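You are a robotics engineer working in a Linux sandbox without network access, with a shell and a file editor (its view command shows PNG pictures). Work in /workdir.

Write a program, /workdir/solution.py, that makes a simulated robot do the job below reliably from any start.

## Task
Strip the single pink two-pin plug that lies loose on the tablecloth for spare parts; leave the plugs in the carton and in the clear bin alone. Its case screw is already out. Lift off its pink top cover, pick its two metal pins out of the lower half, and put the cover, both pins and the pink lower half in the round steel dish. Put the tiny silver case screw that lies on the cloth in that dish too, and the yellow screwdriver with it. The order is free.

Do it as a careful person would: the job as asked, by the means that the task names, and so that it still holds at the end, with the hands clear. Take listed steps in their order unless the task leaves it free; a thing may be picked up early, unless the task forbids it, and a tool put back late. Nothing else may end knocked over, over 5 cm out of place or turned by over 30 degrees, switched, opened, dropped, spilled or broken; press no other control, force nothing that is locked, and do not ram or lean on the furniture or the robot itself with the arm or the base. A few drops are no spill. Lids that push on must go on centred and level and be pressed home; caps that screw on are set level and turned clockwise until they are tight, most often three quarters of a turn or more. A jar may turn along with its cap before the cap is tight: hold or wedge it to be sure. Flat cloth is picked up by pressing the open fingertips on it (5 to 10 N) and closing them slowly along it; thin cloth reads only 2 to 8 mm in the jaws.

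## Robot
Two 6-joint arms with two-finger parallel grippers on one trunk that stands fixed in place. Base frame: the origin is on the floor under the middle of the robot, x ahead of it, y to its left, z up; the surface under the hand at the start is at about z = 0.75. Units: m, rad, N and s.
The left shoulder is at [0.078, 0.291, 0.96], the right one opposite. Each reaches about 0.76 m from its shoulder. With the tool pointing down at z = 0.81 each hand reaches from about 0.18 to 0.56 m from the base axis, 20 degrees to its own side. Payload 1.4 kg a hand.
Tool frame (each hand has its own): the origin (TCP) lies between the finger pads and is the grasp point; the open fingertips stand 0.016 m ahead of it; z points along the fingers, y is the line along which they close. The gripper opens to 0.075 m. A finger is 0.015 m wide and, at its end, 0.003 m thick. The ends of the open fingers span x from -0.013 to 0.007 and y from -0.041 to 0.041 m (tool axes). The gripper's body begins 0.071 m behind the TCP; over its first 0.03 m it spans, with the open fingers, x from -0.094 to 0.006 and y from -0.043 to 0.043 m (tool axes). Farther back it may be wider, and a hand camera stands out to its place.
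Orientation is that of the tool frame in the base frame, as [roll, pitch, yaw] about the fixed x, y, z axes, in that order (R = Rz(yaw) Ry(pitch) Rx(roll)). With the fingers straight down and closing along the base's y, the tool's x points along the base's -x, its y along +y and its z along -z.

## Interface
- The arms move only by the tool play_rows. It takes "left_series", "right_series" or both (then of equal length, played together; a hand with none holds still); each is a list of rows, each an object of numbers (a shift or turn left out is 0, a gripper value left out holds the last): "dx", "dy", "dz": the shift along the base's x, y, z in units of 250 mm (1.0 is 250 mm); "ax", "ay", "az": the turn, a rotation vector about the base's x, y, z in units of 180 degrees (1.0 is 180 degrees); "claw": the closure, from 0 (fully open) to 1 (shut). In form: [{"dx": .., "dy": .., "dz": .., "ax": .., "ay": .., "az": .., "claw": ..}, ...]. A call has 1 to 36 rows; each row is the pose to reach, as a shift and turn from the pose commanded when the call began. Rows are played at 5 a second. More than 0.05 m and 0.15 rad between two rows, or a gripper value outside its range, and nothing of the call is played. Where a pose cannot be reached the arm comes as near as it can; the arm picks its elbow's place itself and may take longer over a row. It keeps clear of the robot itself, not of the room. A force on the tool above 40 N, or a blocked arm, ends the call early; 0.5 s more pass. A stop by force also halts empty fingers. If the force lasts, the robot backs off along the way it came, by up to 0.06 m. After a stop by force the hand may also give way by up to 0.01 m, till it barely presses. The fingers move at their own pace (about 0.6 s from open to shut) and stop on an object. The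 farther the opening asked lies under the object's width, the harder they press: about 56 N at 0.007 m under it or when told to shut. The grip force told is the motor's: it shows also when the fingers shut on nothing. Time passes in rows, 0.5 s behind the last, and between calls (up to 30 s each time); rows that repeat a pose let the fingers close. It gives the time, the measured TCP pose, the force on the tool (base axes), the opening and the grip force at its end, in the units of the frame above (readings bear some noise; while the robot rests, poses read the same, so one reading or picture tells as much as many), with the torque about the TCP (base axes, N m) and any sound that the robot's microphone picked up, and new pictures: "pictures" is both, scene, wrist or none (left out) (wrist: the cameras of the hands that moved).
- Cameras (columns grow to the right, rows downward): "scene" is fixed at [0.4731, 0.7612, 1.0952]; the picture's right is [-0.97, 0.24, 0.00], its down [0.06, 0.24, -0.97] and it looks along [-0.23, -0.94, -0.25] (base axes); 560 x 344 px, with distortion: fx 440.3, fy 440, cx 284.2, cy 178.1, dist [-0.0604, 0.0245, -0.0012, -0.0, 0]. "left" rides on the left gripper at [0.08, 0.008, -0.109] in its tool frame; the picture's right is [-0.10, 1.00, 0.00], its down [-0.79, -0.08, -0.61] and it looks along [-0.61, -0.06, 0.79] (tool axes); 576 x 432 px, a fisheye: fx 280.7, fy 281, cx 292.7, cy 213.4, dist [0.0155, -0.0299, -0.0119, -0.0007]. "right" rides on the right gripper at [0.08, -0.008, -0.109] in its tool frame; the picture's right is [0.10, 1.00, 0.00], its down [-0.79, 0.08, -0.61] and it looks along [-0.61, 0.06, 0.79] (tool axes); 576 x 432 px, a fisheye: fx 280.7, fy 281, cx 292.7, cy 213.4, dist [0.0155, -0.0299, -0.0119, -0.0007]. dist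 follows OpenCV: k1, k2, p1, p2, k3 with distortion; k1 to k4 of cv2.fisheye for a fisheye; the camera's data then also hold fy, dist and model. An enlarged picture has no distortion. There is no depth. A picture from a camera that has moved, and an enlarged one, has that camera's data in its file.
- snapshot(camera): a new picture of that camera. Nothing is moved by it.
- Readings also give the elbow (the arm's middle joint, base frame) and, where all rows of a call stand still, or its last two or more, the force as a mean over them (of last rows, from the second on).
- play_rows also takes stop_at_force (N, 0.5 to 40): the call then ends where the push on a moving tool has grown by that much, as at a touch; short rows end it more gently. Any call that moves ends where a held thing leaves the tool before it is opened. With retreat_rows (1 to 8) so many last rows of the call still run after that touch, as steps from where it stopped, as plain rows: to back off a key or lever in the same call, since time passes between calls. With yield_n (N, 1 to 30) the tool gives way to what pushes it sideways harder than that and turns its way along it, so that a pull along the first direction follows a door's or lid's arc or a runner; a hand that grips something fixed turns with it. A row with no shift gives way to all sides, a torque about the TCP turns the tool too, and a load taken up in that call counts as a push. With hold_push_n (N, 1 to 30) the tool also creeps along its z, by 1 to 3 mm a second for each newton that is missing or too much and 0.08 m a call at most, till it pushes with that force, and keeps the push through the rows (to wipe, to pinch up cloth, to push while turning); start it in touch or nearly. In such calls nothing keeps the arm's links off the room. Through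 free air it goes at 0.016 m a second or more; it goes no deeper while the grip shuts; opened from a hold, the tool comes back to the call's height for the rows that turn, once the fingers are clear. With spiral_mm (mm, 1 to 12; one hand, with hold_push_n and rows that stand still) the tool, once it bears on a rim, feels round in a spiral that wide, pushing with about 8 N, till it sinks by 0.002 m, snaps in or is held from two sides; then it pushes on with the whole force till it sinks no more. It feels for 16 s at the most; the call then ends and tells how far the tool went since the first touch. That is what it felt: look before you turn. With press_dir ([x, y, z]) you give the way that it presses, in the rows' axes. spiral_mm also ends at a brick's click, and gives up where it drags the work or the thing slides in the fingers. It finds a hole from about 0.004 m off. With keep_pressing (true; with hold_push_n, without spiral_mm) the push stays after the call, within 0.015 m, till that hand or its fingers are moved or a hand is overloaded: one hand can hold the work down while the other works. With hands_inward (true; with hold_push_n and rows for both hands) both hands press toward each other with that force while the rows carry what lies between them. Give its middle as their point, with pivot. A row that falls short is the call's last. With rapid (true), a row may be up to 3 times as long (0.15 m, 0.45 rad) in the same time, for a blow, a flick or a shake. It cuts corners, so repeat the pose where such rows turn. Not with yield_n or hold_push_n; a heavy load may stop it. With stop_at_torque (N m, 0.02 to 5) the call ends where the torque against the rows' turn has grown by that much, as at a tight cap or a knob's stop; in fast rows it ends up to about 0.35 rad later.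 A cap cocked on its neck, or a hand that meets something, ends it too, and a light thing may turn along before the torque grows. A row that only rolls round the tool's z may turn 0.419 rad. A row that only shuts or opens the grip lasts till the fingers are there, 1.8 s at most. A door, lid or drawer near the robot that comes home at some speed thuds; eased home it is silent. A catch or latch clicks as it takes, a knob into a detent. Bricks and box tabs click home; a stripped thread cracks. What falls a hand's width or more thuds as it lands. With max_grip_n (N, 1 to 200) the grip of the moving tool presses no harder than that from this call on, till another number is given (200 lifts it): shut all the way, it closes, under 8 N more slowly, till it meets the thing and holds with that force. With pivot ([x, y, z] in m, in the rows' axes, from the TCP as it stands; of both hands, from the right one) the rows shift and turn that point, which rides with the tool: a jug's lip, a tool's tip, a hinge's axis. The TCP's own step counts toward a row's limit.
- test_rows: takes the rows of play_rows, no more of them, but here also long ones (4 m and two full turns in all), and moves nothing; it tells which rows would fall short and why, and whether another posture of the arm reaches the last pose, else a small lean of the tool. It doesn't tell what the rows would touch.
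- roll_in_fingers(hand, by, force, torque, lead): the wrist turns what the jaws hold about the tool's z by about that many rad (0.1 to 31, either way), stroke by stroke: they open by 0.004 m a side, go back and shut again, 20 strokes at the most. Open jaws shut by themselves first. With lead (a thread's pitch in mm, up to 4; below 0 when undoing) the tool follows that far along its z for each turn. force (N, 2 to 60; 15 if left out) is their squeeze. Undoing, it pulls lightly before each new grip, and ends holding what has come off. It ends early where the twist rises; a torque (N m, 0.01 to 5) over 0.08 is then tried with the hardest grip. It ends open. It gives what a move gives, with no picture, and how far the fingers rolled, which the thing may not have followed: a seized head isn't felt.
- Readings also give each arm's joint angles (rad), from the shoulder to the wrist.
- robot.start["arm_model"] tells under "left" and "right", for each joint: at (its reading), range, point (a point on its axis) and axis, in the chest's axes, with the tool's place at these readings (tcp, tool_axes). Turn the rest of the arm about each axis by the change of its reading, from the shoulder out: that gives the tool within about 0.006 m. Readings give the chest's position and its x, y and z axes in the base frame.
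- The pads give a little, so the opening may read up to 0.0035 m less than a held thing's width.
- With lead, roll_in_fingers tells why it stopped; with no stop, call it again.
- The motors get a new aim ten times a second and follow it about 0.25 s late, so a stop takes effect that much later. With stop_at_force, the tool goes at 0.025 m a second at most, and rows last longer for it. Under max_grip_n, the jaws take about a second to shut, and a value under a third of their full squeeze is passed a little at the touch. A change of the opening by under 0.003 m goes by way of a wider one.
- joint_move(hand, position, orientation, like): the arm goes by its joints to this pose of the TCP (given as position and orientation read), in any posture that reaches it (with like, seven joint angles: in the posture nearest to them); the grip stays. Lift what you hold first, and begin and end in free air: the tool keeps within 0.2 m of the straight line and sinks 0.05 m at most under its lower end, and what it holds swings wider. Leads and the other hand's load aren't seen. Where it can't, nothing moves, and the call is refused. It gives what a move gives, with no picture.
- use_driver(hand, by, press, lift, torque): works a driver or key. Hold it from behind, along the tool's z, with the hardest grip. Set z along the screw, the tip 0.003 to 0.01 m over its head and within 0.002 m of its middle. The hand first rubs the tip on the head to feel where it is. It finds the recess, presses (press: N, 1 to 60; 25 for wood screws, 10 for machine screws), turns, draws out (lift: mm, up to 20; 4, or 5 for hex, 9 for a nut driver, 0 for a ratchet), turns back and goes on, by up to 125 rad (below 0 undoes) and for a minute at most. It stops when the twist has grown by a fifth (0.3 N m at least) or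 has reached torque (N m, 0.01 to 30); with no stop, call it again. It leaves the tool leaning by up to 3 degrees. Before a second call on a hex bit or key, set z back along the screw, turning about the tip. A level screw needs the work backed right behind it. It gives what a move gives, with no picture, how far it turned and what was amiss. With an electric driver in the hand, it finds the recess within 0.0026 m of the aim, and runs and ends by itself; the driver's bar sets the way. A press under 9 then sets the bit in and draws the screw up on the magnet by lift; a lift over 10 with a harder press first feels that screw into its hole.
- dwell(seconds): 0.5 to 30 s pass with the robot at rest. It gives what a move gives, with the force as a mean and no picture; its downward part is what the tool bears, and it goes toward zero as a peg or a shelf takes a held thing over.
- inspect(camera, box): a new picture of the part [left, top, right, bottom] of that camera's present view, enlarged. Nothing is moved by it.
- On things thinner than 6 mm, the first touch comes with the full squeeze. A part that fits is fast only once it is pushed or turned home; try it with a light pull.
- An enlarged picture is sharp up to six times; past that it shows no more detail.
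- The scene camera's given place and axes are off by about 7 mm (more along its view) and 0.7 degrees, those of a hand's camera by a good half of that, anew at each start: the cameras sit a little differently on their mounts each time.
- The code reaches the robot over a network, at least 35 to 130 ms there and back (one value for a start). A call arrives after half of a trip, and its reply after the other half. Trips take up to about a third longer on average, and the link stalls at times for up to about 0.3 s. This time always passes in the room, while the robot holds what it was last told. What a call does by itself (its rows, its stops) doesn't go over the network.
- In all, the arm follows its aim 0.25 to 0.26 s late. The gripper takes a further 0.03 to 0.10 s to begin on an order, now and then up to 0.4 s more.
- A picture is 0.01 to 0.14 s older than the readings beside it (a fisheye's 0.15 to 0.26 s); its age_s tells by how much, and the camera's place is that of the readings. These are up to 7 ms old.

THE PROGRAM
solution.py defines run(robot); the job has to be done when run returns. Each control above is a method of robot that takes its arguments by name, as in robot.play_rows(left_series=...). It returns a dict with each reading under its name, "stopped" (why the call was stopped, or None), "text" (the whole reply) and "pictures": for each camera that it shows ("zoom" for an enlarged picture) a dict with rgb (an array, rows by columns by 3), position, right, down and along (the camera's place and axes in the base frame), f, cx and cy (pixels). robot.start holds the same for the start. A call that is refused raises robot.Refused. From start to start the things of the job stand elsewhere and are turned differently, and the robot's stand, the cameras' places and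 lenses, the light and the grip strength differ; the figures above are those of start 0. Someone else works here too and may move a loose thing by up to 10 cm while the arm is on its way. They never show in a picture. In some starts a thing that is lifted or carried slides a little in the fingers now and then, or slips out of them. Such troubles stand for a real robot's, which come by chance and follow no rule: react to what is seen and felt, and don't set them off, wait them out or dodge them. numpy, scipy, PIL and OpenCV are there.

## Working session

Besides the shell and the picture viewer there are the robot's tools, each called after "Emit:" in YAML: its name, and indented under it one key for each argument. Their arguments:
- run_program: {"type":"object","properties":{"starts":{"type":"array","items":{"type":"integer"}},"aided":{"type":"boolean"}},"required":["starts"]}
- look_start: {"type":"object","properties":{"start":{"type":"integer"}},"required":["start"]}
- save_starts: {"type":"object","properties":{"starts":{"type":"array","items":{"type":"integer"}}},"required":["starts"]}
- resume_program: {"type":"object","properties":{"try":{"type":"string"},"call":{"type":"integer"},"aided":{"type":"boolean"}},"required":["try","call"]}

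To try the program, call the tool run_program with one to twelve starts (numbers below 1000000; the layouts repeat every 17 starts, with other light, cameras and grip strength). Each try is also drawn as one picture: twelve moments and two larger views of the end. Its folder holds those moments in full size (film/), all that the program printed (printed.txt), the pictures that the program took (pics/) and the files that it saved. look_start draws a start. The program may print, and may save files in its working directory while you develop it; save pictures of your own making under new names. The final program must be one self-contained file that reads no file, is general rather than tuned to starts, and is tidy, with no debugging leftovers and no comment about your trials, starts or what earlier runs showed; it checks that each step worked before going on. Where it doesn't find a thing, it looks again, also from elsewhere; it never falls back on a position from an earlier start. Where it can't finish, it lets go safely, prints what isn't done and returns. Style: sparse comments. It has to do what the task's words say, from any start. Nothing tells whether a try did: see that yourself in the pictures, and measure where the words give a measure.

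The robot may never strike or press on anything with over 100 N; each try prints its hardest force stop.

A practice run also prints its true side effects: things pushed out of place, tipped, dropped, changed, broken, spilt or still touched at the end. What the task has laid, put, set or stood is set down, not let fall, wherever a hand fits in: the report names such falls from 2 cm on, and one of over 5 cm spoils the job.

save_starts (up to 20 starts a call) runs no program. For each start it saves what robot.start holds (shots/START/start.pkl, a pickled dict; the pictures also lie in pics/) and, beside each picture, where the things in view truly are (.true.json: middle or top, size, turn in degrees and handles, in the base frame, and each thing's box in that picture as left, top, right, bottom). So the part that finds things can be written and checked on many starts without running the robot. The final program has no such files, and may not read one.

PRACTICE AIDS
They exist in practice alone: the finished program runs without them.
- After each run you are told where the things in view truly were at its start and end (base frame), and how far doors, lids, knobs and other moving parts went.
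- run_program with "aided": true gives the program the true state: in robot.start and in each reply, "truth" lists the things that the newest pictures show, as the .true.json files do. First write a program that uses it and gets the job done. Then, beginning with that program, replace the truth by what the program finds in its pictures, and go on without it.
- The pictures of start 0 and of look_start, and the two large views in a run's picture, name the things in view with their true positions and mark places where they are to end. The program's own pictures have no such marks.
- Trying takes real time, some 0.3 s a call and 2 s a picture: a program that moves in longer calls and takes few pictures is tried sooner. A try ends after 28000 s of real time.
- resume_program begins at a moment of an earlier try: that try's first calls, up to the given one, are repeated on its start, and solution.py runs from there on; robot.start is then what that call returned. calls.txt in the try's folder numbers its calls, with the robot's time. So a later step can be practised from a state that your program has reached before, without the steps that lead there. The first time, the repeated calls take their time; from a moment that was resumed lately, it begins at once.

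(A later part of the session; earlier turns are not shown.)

```bash
cd /workdir && cat src/g_job.py
```

```text
# What goes in the dish, in order: the places for each kind, along and across the screwdriver's lane.
SEATS = {'screw': [(0.006, 0.0)], 'pin': [(0.027, 0.011), (0.027, -0.011)],
         'shell': [(-0.004, 0.032), (-0.004, -0.032)], 'screwdriver': [(0.0, 0.0)]}
NAMES = {'screw': ['the case screw'], 'pin': ['one pin', 'a second pin'],
         'shell': ['the cover', 'the lower half'], 'screwdriver': ['the screwdriver']}
SMALL = {'pin', 'screw'}
IN_DISH = {'screw': ['upright screw', 'screw'], 'pin': ['pin', 'flat pin'], 'shell': ['shell'],
           'screwdriver': ['leaning screwdriver']}
# The kinds to put away, and the searches (reach, twist of the hand) for what is lacking. Later rounds
# take what the cover held in, and find what lay hidden against other things.
ROUNDS = [(['screw', 'pin', 'shell'], [(0.15, 0.0), (0.3, 1.0)]),
          (list(SEATS), [(0.38, -1.0)]), (list(SEATS), [(0.2, 0.5)])]
MIDDLE = np.array([0.4, 0.0, TABLE])
FAULTS = (Trouble, ValueError, IndexError, cv2.error)


def count(things, kind):
    return sum((thing.kind == kind) * (1 + (thing.shape == 'plug')) for thing in things)


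def well_seen(view, points, margin):
    """Which of the points the view shows from a good angle, with this much room about them."""
    d = (points - view.t) @ view.R
    seen = (view.slope(points) < 0.95) & (d[:, 2] > 0.7 * norm(d, axis=1))
    return np.all([seen & view.sees(points + margin * heading(a)) for a in np.arange(6.0)], 0)


class Job:
    def __init__(self, robot):
        self.rig = Rig(robot)
        self.dish, self.dish_lost = MIDDLE, True
        self.lane, self.held, self.lost = 0.0, None, None
        self.lying, self.stored, self.failed, self.plugs = [], [], [], []
        self.leads = dict.fromkeys(SEATS, MIDDLE)
        self.plug_odds = 1.15
        self.cover_lift = 0.0

    def on_cloth(self, p):
        """Whether places are on the open cloth and in reach, not in the dish or in a box."""
        around = p[..., None, :] + grid(span(0.04, 0.01), span(0.04, 0.01), [0.0])
        from_dish = norm((p - self.dish)[..., :2], axis=-1)
        free = (on_map(self.rig.bare, around).mean(-1) > 0.4) | ((from_dish < 0.13) & (on_map(self.rig.table, p) > 0))
        return free & (from_dish > RIM_RADIUS) & (np.min([arm.radius(p) for arm in self.rig.arms], 0) < 0.67)

    def unseen(self, kinds):
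        return {kind for kind in kinds if count(self.lying + self.stored, kind) < len(SEATS[kind])}

    def known(self, thing):
        return [old for old in self.lying if old.kind == thing.kind and norm(old.p - thing.p) < 0.012]

    def holder(self, thing):
        """The plug or lower half in which the thing sits, or None."""
        shells = [old for old in self.lying if old.kind == 'shell' and norm(old.p - thing.p) < 0.02]
        return shells[0] if shells and thing.shape == 'seated pin' else None

    def free(self, thing):
        """A seated pin waits for the cover to come off, and the lower half for its pins to come out."""
        first = {'seated pin': 'plug', 'shell': 'seated pin'}.get(thing.shape)
        return not any(other.shape == first and norm(other.p - thing.p) < 0.02 for other in self.lying)

    def note(self, thing):
        """Keeps the newest sightings, no more of them than there are such things."""
        debug('noted', thing.shape, thing.p, round(np.degrees(thing.yaw)), round(thing.score, 2))
        self.lying = [old for old in self.lying if old not in self.known(thing)] + [thing]
        self.plugs += [thing] * (thing.shape == 'plug')
        while count(self.lying + self.stored, thing.kind) > len(SEATS[thing.kind]):
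            self.lying.remove(next(old for old in self.lying if old.kind == thing.kind))

    def hide_known(self, view, base=TABLE):
        """Leaves only the free part of the cloth, or of the dish's floor, to be looked at."""
        if base == TABLE:
            view.hide(dish_points(self.dish))
        else:
            for radius, z in ((FLOOR_RADIUS - 0.002, FLOOR), (RIM_RADIUS - 0.006, RIM)):
                view.clear &= view.covered(self.dish + radius * CIRCLE[:, 0] + (z - TABLE) * UP)
        for thing in self.stored + [thing for thing in self.lying if thing.kind not in SMALL or self.holder(thing)]:
            for points in thing.boxes(0.003):
                view.hide(points)
        return view

    def plausible(self, thing):
        """False off the cloth, where tries keep failing, and for the screw-like nut from under the plug."""
        nut = thing.kind == 'screw' and any(norm(thing.p - plug.p) < 0.014 for plug in self.plugs)
        failures = sum(norm(thing.p - old.p) < 0.005 for old in self.failed)
        return self.on_cloth(thing.p) and failures < 3 and not nut

    # Moving about

    def rise(self, arm):
        p, R = arm.pose
        high = cruising(p, R, arm.load)
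        return [(high, R)] if high[2] > p[2] + 0.006 else []

    def park(self, arm):
        rest = hand_pose(arm, *PARK)
        if norm(arm.pose[0] - rest[0]) > 0.03:
            self.rig.move(arm, *self.rise(arm), rest, speed=0.04)

    def travel(self, arm, p, R, dip=0.0):
        """Goes up and across to over the pose, and then down by the dip, with the other hand out of the way."""
        self.park(self.rig.other(arm))
        over = np.maximum(p, cruising(p, R, arm.load))
        self.rig.move(arm, *self.rise(arm), (over, R), (np.maximum(p, over - dip * UP), R))

    def look_over(self, point, twist=0.0):
        """Takes a picture from over the point; gives the arm that did, or None if neither gets there."""
        cluttered = point[0] > 0.3 and not on_map(self.rig.table, point + 0.07 * CIRCLE[:, 0]).all()
        plan = plan_look(self.rig.arms, point, CRUISE + (0.07 if cluttered else 0.002), twist)
        if plan is None:
            return None
        arm, p, R = plan
        debug('look over', point, arm.name, p, np.degrees(angles_of(R)).round())
        arm.opening = FULL_OPEN
        self.travel(arm, p, R)
        self.rig.extend_map(self.rig.look(arm))
        return arm

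    # Finding things

    def follow_dish(self, views, around=None, reach=0.14):
        """Finds the dish anew in the pictures, near its last place or the given one; False if they do not show it."""
        dish = find_dish(views, self.dish if around is None else around, reach)
        if dish is not None:
            for thing in self.stored:
                thing.p = thing.p + dish - self.dish
            self.dish, self.dish_lost = dish, False
        return dish is not None

    def seek_dish(self):
        places = MIDDLE + grid(span(0.15, 0.14), span(0.46, 0.15), [0.0])
        for place in [self.dish, *places[np.argsort(norm(places - self.dish, axis=1))]]:
            arm = self.look_over(place)
            if arm is not None and self.follow_dish([arm.wide], place):
                return
        raise Trouble('the dish is not to be found')

    def large_guesses(self, view, kind):
        return {'shell': find_shells, 'screwdriver': find_handles}[kind](view, self.on_cloth)

    def close_view(self, arm, guess):
        """What enlarged pictures show at the guessed thing's place; None stands for nothing."""
        def zoom(half, along=0.0):
            return self.rig.zoom(arm, guess.p + along * heading(guess.yaw) + 0.5 * guess.height * UP, half)

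        guess = self.holder(guess) or guess
        if guess.kind in SMALL:
            return find_small(self.hide_known(zoom(0.04)))
        if guess.kind == 'shell':
            apart = any(old.shape == 'shell' and norm(old.p - guess.p) > 0.015 for old in self.lying + self.stored)
            view = zoom(0.045)
            shell = fit_shell(view, guess, 0 if apart else self.plug_odds)
            return [] if shell is None else [shell, *find_seated_pins(view, shell)]
        return [find_shaft(zoom(0.04, 0.06), guess) or find_shaft(zoom(0.04, -0.06), guess)]

    def confirm(self, arm, guess):
        """Notes what a close view shows of the guessed thing, and gives that."""
        seen = [thing for thing in self.close_view(arm, guess) if thing is not None and self.plausible(thing)]
        for thing in seen:
            self.note(thing)
        return seen

    def note_large(self, arm):
        """Takes in the large things that the last look shows in new places."""
        for kind in ('shell', 'screwdriver'):
            if count(self.stored, kind) < len(SEATS[kind]):
                for guess in self.large_guesses(self.hide_known(arm.wide), kind):
                    if not self.known(guess) and arm.wide.slope(guess.p) < 1.2:
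                        self.confirm(arm, guess)

    def scan(self, arm, cells, kinds):
        """Goes over what the last look shows of the cells, tile by tile; gives those that are dealt with."""
        todo, done, tried = well_seen(self.hide_known(arm.wide), cells, 0.012), np.zeros(len(cells), bool), []
        while todo.sum() > 3 and self.unseen(kinds):
            middle = cells[todo & (norm(cells - cells[todo][0], axis=1) < 0.11)].mean(0)
            tile = self.hide_known(self.rig.zoom(arm, middle, 0.1))
            seen = todo & well_seen(tile, cells, 0.012)
            for spot, whole in sharp_spots(tile):
                point, _, length, width = axis_of(points_of(tile, spot, TABLE + 0.005))
                new = all(thing.distance(point) > 0.006 for thing in self.lying + tried)
                if new and length < 0.045 and width < 0.03 and self.on_cloth(point) and self.unseen(kinds):
                    tried.append(Thing('upright screw', point, 0.0))
                    if not self.confirm(arm, tried[-1]) and not whole:
                        seen &= norm(cells - point, axis=1) > 0.025
            done |= seen
            todo &= ~seen & (norm(cells - middle, axis=1) > 0.04) & (norm(cells - cells[todo][0], axis=1) > 0.01)
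        return done

    def search(self, kinds, around, reach, twist=0.0):
        """Looks over the cloth, from the given point outwards, till the things of these kinds are found."""
        cells = grid(np.arange(0.12, 0.75, 0.015), span(0.7, 0.015), [TABLE])
        distance = norm((cells - around)[:, :2], axis=1)
        cells = cells[np.argsort(distance)[:(distance < reach).sum()]]
        while self.unseen(kinds):
            keep = self.on_cloth(cells) & (norm(cells - self.dish, axis=1) > RIM_RADIUS + 0.015)
            for thing in self.lying:
                keep &= thing.distance(cells) > 0.018
            cells = cells[keep]
            if not len(cells):
                break
            near = norm(cells - cells[0], axis=1)
            arm, done = self.look_over((cells[near < 0.09].mean(0) + cells[0]) / 2, twist), near < 0.03
            if arm is not None:
                self.note_large(arm)
                small = self.unseen(kinds) & SMALL
                done |= self.scan(arm, cells, kinds) if small else well_seen(arm.wide, cells, 0.035)
            cells = cells[~done]
            if not len(cells):
                break

    def search_dish(self, kind):
        """Looks in the dish for a thing of this kind that was not set down there; True if there is one."""
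        for twist in (0.0, 1.3, -1.3):
            arm = self.look_over(self.dish, twist)
            if arm is not None and self.follow_dish([arm.wide]):
                view = self.hide_known(self.rig.zoom(arm, self.dish + (FLOOR - TABLE) * UP, 0.07), FLOOR)
                thing = find_in_dish(view, IN_DISH[kind])
                if thing is not None:
                    print(f'the {kind} was found in the dish')
                    self.stored.append(thing)
                    return True
        return False

    def seek_lost(self):
        """Looks for a thing that has got away from the fingers."""
        kind, self.lost = self.lost, None
        if norm((self.leads[kind] - self.dish)[:2]) > RIM_RADIUS + 0.04 or not self.search_dish(kind):
            self.search([kind], self.leads[kind], 0.13)

    def find(self, kind, searches):
        """A thing of this kind that is still to be put in the dish, or None."""
        for reach, twist in searches:
            if not count(self.lying, kind):
                self.search([kind], self.leads[kind], reach, twist)
        return next((thing for thing in self.lying[::-1] if thing.kind == kind and self.free(thing)), None)

    # Handling things

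    def others(self, thing):
        return [other for other in self.lying + self.stored if other is not thing]

    def plan_take(self, thing):
        grip = plan_grip(self.rig.arms, thing, self.others(thing), self.dish)
        if grip is None:
            raise Trouble(f'the {thing.kind} is out of reach')
        return grip

    def see_again(self, arm, thing):
        """The thing as the last look shows it, or as it shows from other sides if it is hidden in that."""
        self.lying.remove(thing)
        sure = LEAST_SCORE[thing.kind] + 0.04 * (thing.kind in SMALL)
        for twist in (0.0, 1.3, -1.3, None):
            self.follow_dish([arm.wide])
            self.note_large(arm)
            seen = self.known(thing) or [new for new in self.confirm(arm, thing) if new.kind == thing.kind]
            seen = [new for new in seen if new in self.lying and new.score > sure]
            if seen:
                return min(seen, key=lambda new: norm(new.p - thing.p))
            if twist is None or self.hide_known(arm.wide).sees(thing.boxes(0.003)[0]).all():
                self.leads[thing.kind] = thing.p
                raise Trouble(f'the {thing.kind} is not where it was')
            arm = self.look_over(thing.p, twist) or arm

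    def approach(self, thing):
        """Hovers over the thing till a picture bears the plan out."""
        for _ in range(4):
            grip = self.plan_take(thing)
            grip.arm.opening = FULL_OPEN
            self.travel(grip.arm, grip.p, grip.R)
            self.rig.look(grip.arm)
            before, thing = thing, self.see_again(grip.arm, thing)
            debug('seen', thing.shape, (thing.p - before.p) * 1000, round(np.degrees(wrap(thing.yaw - before.yaw))))
            if not self.free(thing):
                raise Trouble(f'the {thing.kind} is not free yet')
            if norm(thing.p - before.p) < 0.015:
                return thing, self.plan_take(thing)
        raise Trouble(f'there is no steady view of the {thing.kind}')

    def take(self, thing, grip):
        arm, rig = grip.arm, self.rig
        whole = thing.shape == 'plug'
        p, R = grip.p + whole * self.cover_lift * UP, grip.R
        arm.opening, arm.least_width = grip.opening, min(0.0013, grip.width / 3)
        self.travel(arm, p, R)
        rig.move(arm, (p + 0.02 * UP, R), (p + 0.008 * UP, R), speed=0.012)
        rig.look(arm)
        rig.move(arm, (p + 0.002 * UP, R), speed=0.004)
        self.lying.remove(thing)
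        self.lost, self.leads[thing.kind] = thing.kind, thing.p
        jump = 0.0
        for _ in range(3):
            if arm.opening == 0:
                rig.grip(arm, grip.opening)
            if not rig.settle(arm, p - 0.7 * jump * UP, 0.0007 if whole or thing.kind in SMALL else 0.001):
                arm.astray = True
                raise Trouble(f'the fingers do not get to the {thing.kind}')
            before = arm.pose[0]
            rig.grip(arm, 0.0, max_grip_n=GRIPS[thing.shape][-1])
            grip.p, grip.R = arm.pose
            jump = grip.p[2] - before[2]
            debug('closed', round(arm.width * 1000, 1), 'off', (grip.p - p) * 1000)
            if not whole or abs(grip.p[2] - p[2]) < 0.0014:
                break
        if not arm.holding or abs(arm.width - grip.width + 0.001) > 0.004:
            self.plug_odds *= 0.85 if whole else 1
            raise Trouble(f'the fingers missed the {thing.kind}')
        lower = Thing('shell', thing.p, thing.yaw) if whole else self.holder(thing)
        self.lying += [lower] * whole
        self.hold(Thing('shell', thing.p, thing.yaw, base=TABLE + 0.008) if whole else thing, grip)
        rig.move(arm, (grip.p + 0.02 * UP, grip.R), speed=0.008)
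        rig.move(arm, *self.rise(arm), speed=0.015)
        debug('lifted', round(arm.width * 1000, 1))
        if not arm.holding:
            raise Trouble(f'the {thing.kind} has left the fingers')
        if lower is not None and not stands_out(rig.look(arm), lower):
            self.lying.remove(lower)
            self.hold(thing if whole else lower, grip)
            self.cover_lift += 0.001 * whole
            raise Trouble('the lower half came up too')

    def hold(self, thing, grip):
        grip.arm.load, self.held, self.lost = (thing.points(0.006) - grip.p) @ grip.R, (thing, grip), None

    def plan_into_dish(self, thing, grip):
        """The best way to set the held thing in the dish; None if the other arm had better take it over."""
        seats = self.dish + np.c_[SEATS[thing.kind], np.zeros(len(SEATS[thing.kind]))] @ turn(-self.lane * UP)
        for other in self.stored:
            if other.kind == thing.kind:
                seats = np.delete(seats, np.argmin(other.distance(seats)), 0)
        spots = grid(span(0.038, 0.002), span(0.038, 0.002), [FLOOR - TABLE])

        def spot_cost(points):
            middle = (points.min(1) + points.max(1))[:, :2] / 2
            cost = norm(middle[:, None] - seats[:, :2], axis=2).min(1) / 0.012
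            cost += np.maximum(norm(middle - self.dish[:2], axis=1) - 0.034, 0) / 0.001
            in_lane = np.maximum(0.016 - np.abs((points - self.dish) @ heading(self.lane + np.pi / 2)).min(1), 0)
            return cost + (thing.kind == 'shell') * in_lane / 0.005

        spots = self.dish + spots[norm(spots[:, :2], axis=1) < 0.038]
        place = plan_release(grip, thing, self.lying + self.stored, self.dish, spots, spot_cost)
        nearer = self.rig.other(grip.arm).radius(self.dish) < grip.arm.radius(self.dish) - 0.03
        return None if place is None or (place.cost > 13 and nearer) else place

    def choose_lane(self):
        """Keeps the line free along which the screwdriver is likely to be laid in the dish."""
        self.lane = self.nearer_arm().bearing(self.dish)
        for thing in [thing for thing in self.lying if thing.kind == 'screwdriver']:
            grip = plan_grip(self.rig.arms, thing, self.others(thing), self.dish)
            place = grip and self.plan_into_dish(thing, grip)
            if place is not None:
                self.lane = thing.carried(grip, place.p, place.R, FLOOR).yaw

    def nearer_arm(self):
        return min(self.rig.arms, key=lambda arm: arm.radius(self.dish))

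    def plan_onto_cloth(self, thing, grip, taker):
        """A place on the bare cloth from which the taker can well pick the thing up."""
        free = cv2.erode(self.rig.bare, disc(0.02 / CELL)) & (relief(self.lying, self.dish, 0.035) <= TABLE)
        spots = grid(np.arange(0.2, 0.55, 0.004), span(0.45, 0.004), [TABLE])
        spots = spots[(on_map(free, spots) > 0) & (taker.radius(spots) < 0.54) & (grip.arm.radius(spots) < 0.6)]

        def spot_cost(points):
            crowded = 5 * (on_map(free, points) == 0).mean(1) + 20 * (on_map(self.rig.table, points) == 0).any(1)
            held = points[:, :len(points[0]) // 2].mean(1)
            awkward = np.maximum(taker.radius(held) - 0.42, 0) / 0.04 + np.maximum(0.32 - held[:, 0], 0) / 0.03
            return crowded + awkward + norm(held - thing.p, axis=1) / 0.2

        return plan_release(grip, thing, self.lying + self.stored, self.dish, spots, spot_cost) if len(spots) else None

    def set_down(self, place, base):
        """Lowers the held thing from over the place and lets it go; gives it as it then lies."""
        (thing, grip), arm, rig = self.held, place.arm, self.rig
        rig.move(arm, (place.p + 0.012 * UP, place.R), speed=0.012)
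        rig.move(arm, (place.p + 0.003 * UP, place.R), speed=0.005)
        rig.settle(arm, place.p, 0.0012)
        debug('letting go', round(arm.width * 1000, 1))
        if not arm.holding:
            raise Trouble(f'the {thing.kind} has left the fingers')
        p, R = arm.pose
        left = thing.carried(grip, p, R, base)
        (self.stored if base == FLOOR else self.lying).append(left)
        arm.load = self.held = None
        rig.grip(arm, arm.width + 0.009)
        rig.move(arm, (p + 0.015 * UP, R), speed=0.008)
        rig.move(arm, *self.rise(arm), speed=0.02)
        return left

    def set_on_cloth(self, taker):
        thing, grip = self.held
        for _ in range(3):
            dish, place = self.dish, self.plan_onto_cloth(thing, grip, taker) or grip
            self.travel(grip.arm, place.p, place.R)
            self.follow_dish([self.rig.look(grip.arm)])
            if norm(self.dish - dish) < 0.01:
                break
        self.set_down(place, TABLE)

    def deliver(self):
        """Sets the held thing in the dish, or where the other arm can reach it."""
        thing, grip = self.held
        arm, rig = grip.arm, self.rig
        for _ in range(4):
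            dish, place = self.dish, self.plan_into_dish(thing, grip)
            if place is None:
                return self.set_on_cloth(self.nearer_arm())
            self.travel(arm, place.p, place.R, dip=0.024)
            if not self.follow_dish([rig.look(arm)]):
                self.travel(arm, arm.pose[0] + 0.07 * UP - 0.04 * heading(arm.bearing(dish)), place.R)
                if not self.follow_dish([rig.look(arm)]):
                    self.dish_lost = True
                    break
            elif norm(self.dish - dish) < 0.004:
                place.p = place.p + self.dish - dish
                return self.check_stored(arm, self.set_down(place, FLOOR))
        raise Trouble('the dish is not where it was')

    def check_stored(self, arm, thing):
        self.follow_dish([self.rig.look(arm)])
        if not lies_there(self.rig.zoom(arm, thing.p + 0.004 * UP, 0.04), thing, self.stored[:-1]):
            self.lost, self.leads[thing.kind] = thing.kind, self.stored.pop().p
            raise Trouble(f'the {thing.kind} is not to be seen in the dish')

    def recover(self):
        """Gets the hands empty and up; what they still hold is set down first."""
        rig = self.rig
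        for arm in rig.arms:
            if arm.load is not None and not arm.holding:
                self.lost = self.held[0].kind
                self.leads[self.lost] = arm.pose[0]
                arm.load = self.held = None
            if arm.opening == 0 and arm.load is None:
                rig.grip(arm, max(arm.width, 0) + 0.012)
            rig.move(arm, *self.rise(arm), speed=0.015)
            if arm.astray:
                rig.regain(arm)
        if self.held is not None:
            self.set_on_cloth(self.held[1].arm)

    def put_away(self, kind, searches):
        self.failed = []
        for _ in range(3 * len(SEATS[kind]) + 3):
            thing = None
            try:
                self.recover()
                if self.dish_lost:
                    self.seek_dish()
                if self.lost is not None:
                    self.seek_lost()
                thing = self.find(kind, searches)
                if thing is not None:
                    self.take(*self.approach(thing))
                    self.deliver()
                elif not self.unseen([kind]) or not self.search_dish(kind):
                    return
            except FAULTS as fault:
                print(fault)
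                self.failed += [thing] * (thing is not None)

    def get_bearings(self):
        """Maps the cloth and finds the dish and the things."""
        rig = self.rig
        if rig.table is None:
            rig.survey(SURVEY)
        if self.dish_lost and not self.follow_dish(rig.views[:8], reach=0.45):
            self.seek_dish()
        for kind in ('screwdriver', 'shell'):
            guesses = [guess for view in rig.views for guess in self.large_guesses(view, kind)]
            if guesses:
                self.leads[kind] = max(guesses, key=lambda guess: guess.score).p
            self.find(kind, [(0.3, 0.0), (0.8, 1.0)])
        places = {thing.kind: thing.p for thing in self.lying}
        self.leads.update(dict.fromkeys(SMALL, places.get('shell', MIDDLE)))
        self.search(SMALL, self.leads['pin'], 0.3)
        self.choose_lane()

    def withdraw(self):
        for arm in self.rig.arms:
            self.park(arm)

    def let_go(self):
        """The last resort: lowers what is still held straight down and opens the hand."""
        grip = self.held[1]
        p, R = grip.arm.pose
        heights = relief(self.lying + self.stored, self.dish, 0.005)
        p[2] = touch_height(heights, np.r_[grip.arm.load, hand_points(grip.opening)], p, R)
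        self.set_down(Hold(0, grip.arm, p, R, grip.width, grip.opening), TABLE)

    def attempt(self, *steps):
        for _ in range(3):
            try:
                for step in steps:
                    step()
                return True
            except FAULTS as fault:
                print(fault)
        return False

    def do(self):
        if self.attempt(self.recover, self.get_bearings):
            for kinds, searches in ROUNDS:
                for kind in kinds:
                    self.put_away(kind, searches)
        if not self.attempt(self.recover, self.withdraw) and self.held is not None:
            self.attempt(self.let_go)
            self.attempt(self.recover, self.withdraw)

    def report(self):
        missing = [name for kind, names in NAMES.items() for name in names[count(self.stored, kind):]]
        return 'Not seen in the dish: ' + ', '.join(missing) if missing else 'Everything is in the dish.'


def run(robot):
    job = Job(robot)
    job.do()
    print(job.report())
```

```bash
cd /workdir && cat src/b_arm.py src/e_rig.py
```

```text
JOINTS = [0, 1, 3, 4, 5, 6]
FULL_OPEN = 0.075
TIP = np.array([-0.001, 0.0, 0.016])
# Error model: joint offsets, sag per N m, turn and shift of the shoulder and of the camera's mount.
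ERROR_MEAN = np.r_[0, 0.012, 0, 0, 0, 0, 0, 0.0005, 0.0005, 0.008, 0.04, 0,
                   0, -0.018, 0, 0, 0, 0, np.zeros(6)]
ERROR_SPREAD = np.r_[0.02, 0.01, 0.01, 0.05, 0.02, 0.05, 1e-6, 0.001, 0.001, 0.01, 0.015, 1e-6,
                     0.01, 0.01, 0.01, 0.002, 0.002, 0.003, [0.008] * 3, [0.005] * 3]
LINK_MASS = np.array([0, 1.3, 1.0, 0.45, 0.4, 0.6])
# A finger's height above its end, front, back and thickness; and its outline as the hand's camera sees it.
FINGER = np.array([(0, 5.5, -5, 3), (13.5, 7, -17.5, 5), (25, 8.5, -25, 7), (48, 11, -42, 18),
                   (64, 11, -90, 26), (87, 11, -90, 26)]) * 1e-3
FINGER_EDGES = trace(np.array([(-24.6, 0, -26.3), (-17.2, 0, -14.8), (-4.8, 0, -1.3), (5.5, 0, -1.3),
                               (5.5, 2.9, -0.5), (8.5, 4.8, -25.3)]) * 1e-3, 0.001)


class Arm:
    """One arm's kinematics. Its poses are those of the point midway between the fingertips' ends."""

    def __init__(self, start, name):
        self.name, self.side = name, 1 if name == 'left' else -1
        model, chest = start['arm_model'][name], np.array(start['chest axes']).T
        self.zero = np.array(model['at'])[JOINTS]
        self.limits = np.array(model['range'])[JOINTS].T
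        self.points = np.array(model['point'])[JOINTS] @ chest.T + start['chest position']
        self.axes = np.array(model['axis'])[JOINTS] @ chest.T
        self.axes /= norm(self.axes, axis=1, keepdims=True)
        self.tcp = chest @ model['tcp'] + start['chest position']
        self.tool = Rotation.from_matrix(chest @ np.array(model['tool_axes']).T).as_matrix()
        self.shoulder = self.points[0]
        self.errors = ERROR_MEAN.copy()
        self.drift = np.eye(3), np.zeros(3)
        self.sightings = []
        self.read(start)
        self.aim = self.q.copy()
        self.opening, self.least_room, self.least_bend = FULL_OPEN, 0.25, 0.65
        self.least_width = 0.0
        self.measured = self.astray = False
        self.wide = self.load = None
        p, R = self.chain(self.q)[:2]
        view = View(start['pictures'][name])
        self.mount = R.T @ view.R, R.T @ (view.t - p)
        self.tip_in_camera = self.mount[0].T @ (TIP - self.mount[1])

    def read(self, reply):
        p = np.array(reply[self.name + '_position'])
        R = Rotation.from_euler('xyz', reply[self.name + '_orientation']).as_matrix()
        seed = np.array(reply[self.name + '_joint angles'])[JOINTS]
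        self.q = self.solve(p, R, seed, self.chain, margin=-0.05)[0]
        self.width = reply[self.name + '_gripper_width']

    def chain(self, q):
        """The tool's pose as the motors reckon it, and the joints' points and axes."""
        R, t = np.broadcast_to(np.eye(3), q.shape[:-1] + (3, 3)), 0.0
        points, axes = [], []
        for i, (point, axis) in enumerate(zip(self.points, self.axes)):
            points.append(R @ point + t)
            axes.append(R @ axis)
            R = R @ turn((q[..., i, None] - self.zero[i]) * axis)
            t = points[-1] - R @ point
        return R @ self.tcp + t, R @ self.tool, np.stack(points, -2), np.stack(axes, -2)

    def gravity(self, q):
        _, R, points, axes = self.chain(q)
        ends = np.concatenate([points[..., 1:, :], points[..., 5:, :] + 0.08 * R[..., None, :, 2]], -2)
        lever = (points + ends)[..., None, :, :] / 2 - points[..., :, None, :]
        moment = (np.triu(np.ones((6, 6)))[..., None] * LINK_MASS[:, None] * lever).sum(-2)
        return (np.cross(moment, -9.81 * UP) * axes).sum(-1)

    def modelled_camera(self, q, e):
        p, R, points, axes = self.chain(q + e[:6] + e[6:12] * self.gravity(q))
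        lean = turn(e[12:15])
        p, R = self.shoulder + e[15:18] + (p - self.shoulder) @ lean.T, lean @ R
        return p + R @ (self.mount[1] + e[21:24]), R @ self.mount[0] @ turn(e[18:21]), points, axes

    def camera(self, q):
        t, R, points, axes = self.modelled_camera(q, self.errors)
        return t + self.drift[1], self.drift[0] @ R, points, axes

    def tip(self, q):
        t, R, points, axes = self.camera(q)
        return t + R @ self.tip_in_camera, R @ self.mount[0].T, points, axes

    @property
    def pose(self):
        return self.tip(self.q)[:2]

    @property
    def holding(self):
        return self.opening == 0 and self.width > self.least_width

    @staticmethod
    def jacobian(p, points, axes):
        return np.swapaxes(np.concatenate([np.cross(axes, p[..., None, :] - points), axes], -1), -1, -2)

    def solve(self, p, R, q, forward, margin):
        for _ in range(16):
            at, axes_at, points, axes = forward(q)
            error = np.concatenate([p - at, 0.3 * turn_between(axes_at, R)], -1)
            if np.abs(error).max() < 1e-5:
                break
            J = self.jacobian(at, points, axes) * np.r_[1, 1, 1, 0.3, 0.3, 0.3][:, None]
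            Jt = np.swapaxes(J, -1, -2)
            step = np.linalg.solve(Jt @ J + 1e-5 * np.eye(6), Jt @ error[..., None])[..., 0]
            step /= np.maximum(1, np.abs(step).max(-1, keepdims=True) / 0.4)
            q = np.clip(q + step, self.limits[0] + margin, self.limits[1] - margin)
        return q, np.abs(error).max(-1) < 3e-4

    def bearing(self, p):
        return np.arctan2(p[..., 1] - self.shoulder[1], p[..., 0] - self.shoulder[0])

    def radius(self, p):
        return norm(np.asarray(p)[..., :2] - self.shoulder[:2], axis=-1)

    def reach(self, p, R):
        """Joint angles for these fingertip poses, and the room left there: 1 is ample, under 0 is out of reach."""
        bearing = self.bearing(p)
        twist = wrap(angles_of(R)[..., 0] - bearing)
        seed = np.stack(np.broadcast_arrays(bearing * self.axes[0, 2], 0.8, 1.3, 1.0, 1.57,
                                            twist * self.axes[5, 2] / abs(self.axes[5, 2])), -1)
        q, ok = self.solve(p, R, seed, self.tip, margin=0.02)
        wrist = self.chain(q)[2][..., 3, :]
        trunk = np.interp(np.abs(wrist[..., 1]), (0.1, 0.15, 0.2, 0.25), (0.26, 0.235, 0.235, 0.1))
        to_limits = np.minimum(q - self.limits[0], self.limits[1] - q).min(-1)
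        # Near a straight elbow, small joint torques read as large forces, which stop the arm.
        room = np.min([(wrist[..., 0] - trunk) / 0.04, (q[..., 2] - self.least_bend) / 0.22,
                       (2.6 - q[..., 2]) / 0.3, (self.radius(p) - 0.15) / 0.06, (q[..., 3] - 0.1) / 0.1,
                       (to_limits - 0.02) / 0.16], 0)
        return q, np.where(ok, np.minimum(room, 1), -1)

    def misfit(self, e, gauge=lambda t, R: (t, R)):
        """How far the error model e is from where the camera was seen to be, and from the usual."""
        q, t, R = (np.array(x) for x in zip(*self.sightings))
        t, R = gauge(t, R)
        t0, R0 = self.modelled_camera(q, e)[:2]
        return np.r_[(t - t0).ravel() / 0.0005, turn_between(R0, R).ravel() / 0.002,
                     (e - ERROR_MEAN) / ERROR_SPREAD]

    def learn(self, view):
        self.sightings = self.sightings[:8] + self.sightings[8:][-25:] + [(self.q, view.t, view.R)]
        self.errors = least_squares(self.misfit, self.errors, x_scale=ERROR_SPREAD, loss='soft_l1',
                                    f_scale=2, max_nfev=5).x
        t, R = self.modelled_camera(self.q, self.errors)[:2]
        self.drift = view.R @ R.T, view.t - t

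    def path(self, poses, speed):
        """Joint aims, one a row, that lead through the poses in arcs about the shoulder, kept within reach."""
        def polar(p, R):
            yaw, pitch, roll = angles_of(R)
            return np.r_[self.radius(p), self.bearing(p), p[2], wrap(yaw - self.bearing(p)), pitch, roll]

        at, stations = polar(*self.pose), []
        for pose in poses:
            to = polar(*pose)
            d = to - at
            n = int(max(norm(d[:3] * [1, max(at[0], to[0]), 1]) / speed,
                        norm([d[1] + d[3], d[4], d[5]]) / min(0.11, 5 * speed))) + 1
            stations.extend(at + d * np.arange(1, n + 1)[:, None] / n)
            at = to
        aims = [self.aim]
        for r, bearing, z, twist, pitch, roll in stations:
            for detours in (np.zeros(1), span(0.1, 0.003)):
                p = self.shoulder * [1, 1, 0] + (r + detours)[:, None] * heading(bearing) + z * UP
                q, room = self.reach(p, np.tile(attitude(twist + bearing, pitch, roll), (len(p), 1, 1)))
                if room.max() > 0.1:
                    break
            q = q[np.argmin(np.abs(detours) + 0.05 * (room <= 0.1) + 0.1 * (room < 0))]
            (p0, p1), (R0, R1) = self.chain(np.array([aims[-1], q]))[:2]
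            if norm(p1 - p0) > 0.2:
                raise Trouble(f'the {self.name} arm cannot go there')
            n = int(max(norm(p1 - p0) / 0.046, norm(turn_between(R0, R1)) / 0.135)) + 1
            aims.extend(np.linspace(aims[-1], q, n + 1)[1:])
        return aims[1:]

    def lead(self):
        """How far the commanded place lies from where the tool has got to."""
        return self.chain(self.aim)[0] - self.chain(self.q)[0]

    def shifted_aim(self, shift):
        p, R = self.chain(self.aim)[:2]
        return self.solve(p + shift, R, self.aim, self.chain, margin=0.005)[0]

    def rows(self, aims, opening):
        p0, R0 = self.chain(self.aim)[:2]
        p, R = self.chain(np.array(aims))[:2]
        values = np.c_[(p - p0) / 0.25, turn_between(R0, R) / np.pi]
        rows = [dict(zip(('dx', 'dy', 'dz', 'ax', 'ay', 'az'), map(float, v))) for v in values]
        return [dict(row, claw=float(1 - opening / FULL_OPEN)) for row in rows]

    def measure_fingers(self, views):
        """Finds the open fingertips in enlarged pictures of each, which shows how the camera sits."""
        ahead = self.tip_in_camera / norm(self.tip_in_camera)
        lines = [(FINGER_EDGES + [0, FULL_OPEN / 2, 0]) * [1, s, 1] @ self.mount[0] for s in (-1, 1)]

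        def tips(x):
            return self.tip_in_camera + x[..., :3] * [1, 1, 0] + x[..., 2:3] * ahead

        def score(x, soft):
            spin = turn(-x[:, 3:] * ahead)[:, None]
            return np.mean([view.edge_match(view.pixels(line @ spin + tips(x)[:, None, None]), soft).mean(1)
                            for view, line in zip(views, lines)], 0)

        guesses = grid(span(0.014, 0.0008), span(0.014, 0.0008), span(0.016, 0.003), [0.0])
        top, x = best_of(score, guesses, [0.0008, 0.0008, 0.003, 0.01], 5)
        debug('fingers', self.name, round(top, 2), x * 1000)
        if top > 0.25:
            self.tip_in_camera, self.measured = tips(x), True


def finger_points(heights, side, opening):
    """Points on a finger at these heights above its end, in the fingertip frame."""
    front, back, thick = (np.interp(heights, FINGER[:, 0], column) for column in FINGER[:, 1:].T)
    return np.concatenate([np.c_[x, side * (opening / 2 + y), -np.asarray(heights)]
                           for x in (front, (front + back) / 2, back) for y in (0 * thick, thick)])


def hand_points(opening):
    heights = np.r_[np.arange(0, 0.048, 0.004), 0.055, 0.064]
    body = grid((0.008, -0.04, -0.094), (-0.045, 0, 0.045), [-0.087])
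    camera = grid((0.055, 0.1), (-0.03, 0.03), [-0.105])
    return np.r_[finger_points(heights, -1, opening), finger_points(heights, 1, opening), body, camera]


# Poses of the left hand (x, y, z, yaw, pitch); the right hand's are mirrored.
SURVEY = [(0.40, 0.16, 0.93, -0.3, 0.0), (0.38, 0.13, 0.86, 0.7, 0.0), (0.53, 0.14, 0.88, -0.2, 0.45),
          (0.48, 0.34, 0.92, 0.5, 0.15), (0.33, 0.33, 0.85, -1.2, -0.1), (0.29, 0.17, 0.90, -0.5, -0.25)]
PARK = (0.25, 0.42, 0.92, 0.6, 0.0)


def hand_pose(arm, x, y, z, yaw, pitch):
    return np.array([x, arm.side * y, z]), attitude(arm.side * yaw, pitch)


class Rig:
    """The robot, moving and seeing in the frame of the cloth map."""

    def __init__(self, robot):
        self.robot = robot
        self.arms = [Arm(robot.start, name) for name in ('left', 'right')]
        self.cloth, self.views = ClothMap([]), []
        self.bare = self.table = None

    def other(self, arm):
        return self.arms[arm.side > 0]

    def call(self, name, **arguments):
        try:
            reply = getattr(self.robot, name)(**arguments)
        except self.robot.Refused as refusal:
            raise Trouble(f'{name} was refused: {refusal}')
        for arm in self.arms:
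            if arm.name + '_position' in reply:
                arm.read(reply)
        return reply

    def play(self, aims, **options):
        """Plays joint aims {arm: rows}."""
        count = max(map(len, aims.values()))
        aims = {arm: list(q) + [q[-1]] * (count - len(q)) for arm, q in aims.items()}
        for first in range(0, count, 36):
            series = {arm.name + '_series': arm.rows(q[first:first + 36], arm.opening) for arm, q in aims.items()}
            reply = self.call('play_rows', **series, pictures='none', **options)
            for arm, q in aims.items():
                arm.aim = q[first:first + 36][-1]
            short = 'out of reach' in reply['text']
            if not reply['stopped'] and not short and any(norm(arm.lead()) > 0.02 for arm in aims):
                self.rest()
                short = any(norm(arm.lead()) > 0.03 for arm in aims)
            if reply['stopped'] or short:
                for arm in aims:
                    arm.aim, arm.astray = arm.q, True
                    arm.least_room = min(arm.least_room + 0.1 * short, 0.55)
                    if 'force' in str(reply['stopped']) and arm.q[2] < 0.85:
                        arm.least_bend = min(arm.least_bend + 0.1, 0.85)
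                raise Trouble(reply['stopped'] or 'the arm fell short')

    def regain(self, arm):
        """A stop leaves the commanded pose unknown; this sets it anew."""
        aim = arm.q
        p, R = arm.chain(aim)[:2]
        self.call('joint_move', hand=arm.name, position=p.tolist(), like=np.insert(aim, 2, 0).tolist(),
                  orientation=Rotation.from_matrix(R).as_euler('xyz').tolist())
        arm.aim, arm.astray = aim, False
        debug('regained', arm.lead() * 1000)

    def rest(self):
        for _ in range(8):
            before = np.array([arm.pose[0] for arm in self.arms])
            self.call('dwell', seconds=0.5)
            if np.abs([arm.pose[0] for arm in self.arms] - before).max() < 0.0005:
                break

    def move(self, arm, *poses, speed=0.03):
        if poses:
            aims = arm.path(poses, speed)
            self.play({arm: aims + aims[-1:] * 2})

    def grip(self, arm, opening, **options):
        arm.opening = min(opening, FULL_OPEN)
        self.play({arm: [arm.aim] * 3}, **options)

    def settle(self, arm, p, within):
        """Creeps to the place and takes the strain off the sticky joints; False if something is in the way."""
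        debug('settling', (arm.pose[0] - p) * 1000, arm.lead() * 1000)
        for tries in range(30):
            error = p - arm.pose[0]
            if norm(error * [0.6, 0.6, 1]) < within * (1 + 0.04 * tries) or norm(arm.lead()) > 0.013:
                break
            self.play({arm: [arm.shifted_aim(np.clip(0.6 * error, -0.004, 0.004))] * 2})
        debug('settled', tries, (arm.pose[0] - p) * 1000, arm.lead() * 1000)
        self.play({arm: [arm.q] * 2})
        return norm(error) < 0.002 + 2 * within

    def place_view(self, arm, picture):
        view = View(picture)
        view.t, view.R = arm.camera(arm.q)[:2]
        p, R = arm.pose
        for side, k in grid((-1, 1), range(len(FINGER) - 1)):
            view.hide(p + finger_points(np.linspace(*FINGER[k:k + 2, 0], 3), side, max(arm.width, 0)) @ R.T)
        view.hide(p + grid((0.008, -0.04, -0.09), (-0.05, 0, 0.05), (-0.075, -0.12)) @ R.T)
        if arm.load is not None:
            view.hide(p + arm.load @ R.T)
        if view.dist is not None:
            view.clear &= cv2.circle(0 * view.clear, np.int32(view.centre), int(view.focal[0]), 1, -1)
        slack = 0.001 if arm.measured else 0.01
        view.clear = cv2.erode(view.clear, disc(1 + slack * view.focal[0] / 0.15))
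        return view

    def snapshot(self, arm):
        return self.call('snapshot', camera=arm.name)['pictures'][arm.name]

    def look(self, arm):
        """A hand picture, located on the cloth; the arm learns its true place from it."""
        self.rest()
        view = arm.wide = self.place_view(arm, self.snapshot(arm))
        debug_before = arm.pose[0]
        view.located = self.cloth.locate(view) or self.cloth.locate(view, rough=True)
        if view.located:
            arm.learn(view)
        debug('look', arm.name, view.located, (arm.pose[0] - debug_before) * 1000)
        return view

    def enlarge(self, arm, u, size):
        u = np.clip(u, size, arm.wide.size - size)
        box = np.int32(np.r_[u - size, u + size]).tolist()
        return self.call('inspect', camera=arm.name, box=box)['pictures']['zoom']

    def zoom(self, arm, point, half):
        """A close view from above, after a look, that reaches up to half metres to each side of the point."""
        wide = arm.wide
        u = wide.project(point)
        size = max(min(half * wide.per_metre(point), (305 - norm(u - wide.centre)) / 1.41, 100), 48)
        view = self.place_view(arm, self.enlarge(arm, u, size))
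        return view.from_above(point, half, np.clip(view.per_metre(point), 2500, min(6000, 350 / half)))

    def measure_fingers(self, arm):
        ends = np.array([(-0.012, s * FULL_OPEN / 2, 0) for s in (-1, 1)]) @ arm.mount[0] + arm.tip_in_camera
        arm.measure_fingers([View(self.enlarge(arm, u, 58)) for u in arm.wide.pixels(ends)])

    def survey(self, poses):
        """Maps the cloth with both hands and finds the arms' errors."""
        shots = []
        for k in range(-1, len(poses)):
            if k >= 0:
                aims = {arm: arm.path([hand_pose(arm, *poses[k if arm.side > 0 else -1 - k])], 0.035)
                        for arm in self.arms}
                self.play({arm: q + q[-1:] * 2 for arm, q in aims.items()})
            self.rest()
            for arm in self.arms:
                picture = self.snapshot(arm)
                arm.wide = View(picture)
                if not arm.measured:
                    self.measure_fingers(arm)
                arm.wide = self.place_view(arm, picture)
                shots.append((arm, arm.q, arm.wide))
        self.calibrate(shots)

    def calibrate(self, shots):
        """Joins the survey's pictures, given as (arm, joint angles, view), into the map."""
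        views = [view for _, _, view in shots]
        for _ in range(2):
            counts = adjust_bundle(views, [features_of(*pattern_of(view)) for view in views], match_features, 0.001)
            debug('features', counts)
        views = [view for view, count in zip(views, counts) if count > 30]
        for _ in range(2):
            table = ClothMap(views).table()[1]
            marks = [(pattern, weight * table) for pattern, weight in map(pattern_of, views)]
            counts = adjust_bundle(views, marks, lambda a, b: match_patches(a, b, 4, 20, 0.8), 0.0003)
            views = [view for view, count in zip(views, counts) if count > 50]
            debug('matches', counts)
        for arm in self.arms:
            arm.sightings = [(q, view.t, view.R) for owner, q, view in shots if owner is arm and view in views]
            if len(arm.sightings) < 3 or not arm.measured:
                raise Trouble(f"the {arm.name} hand's camera could not be calibrated")
        gauge = fit_arms(self.arms)
        self.views = views
        for view in self.views:
            view.t, view.R = regauge(gauge, view.t, view.R)
        self.cloth = ClothMap(self.views)
        self.bare, self.table = self.cloth.table()

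    def extend_map(self, view):
        if view.located:
            self.cloth.add(view)
            bare, table = self.cloth.table()
            self.bare, self.table = self.bare | bare, self.table | table
```

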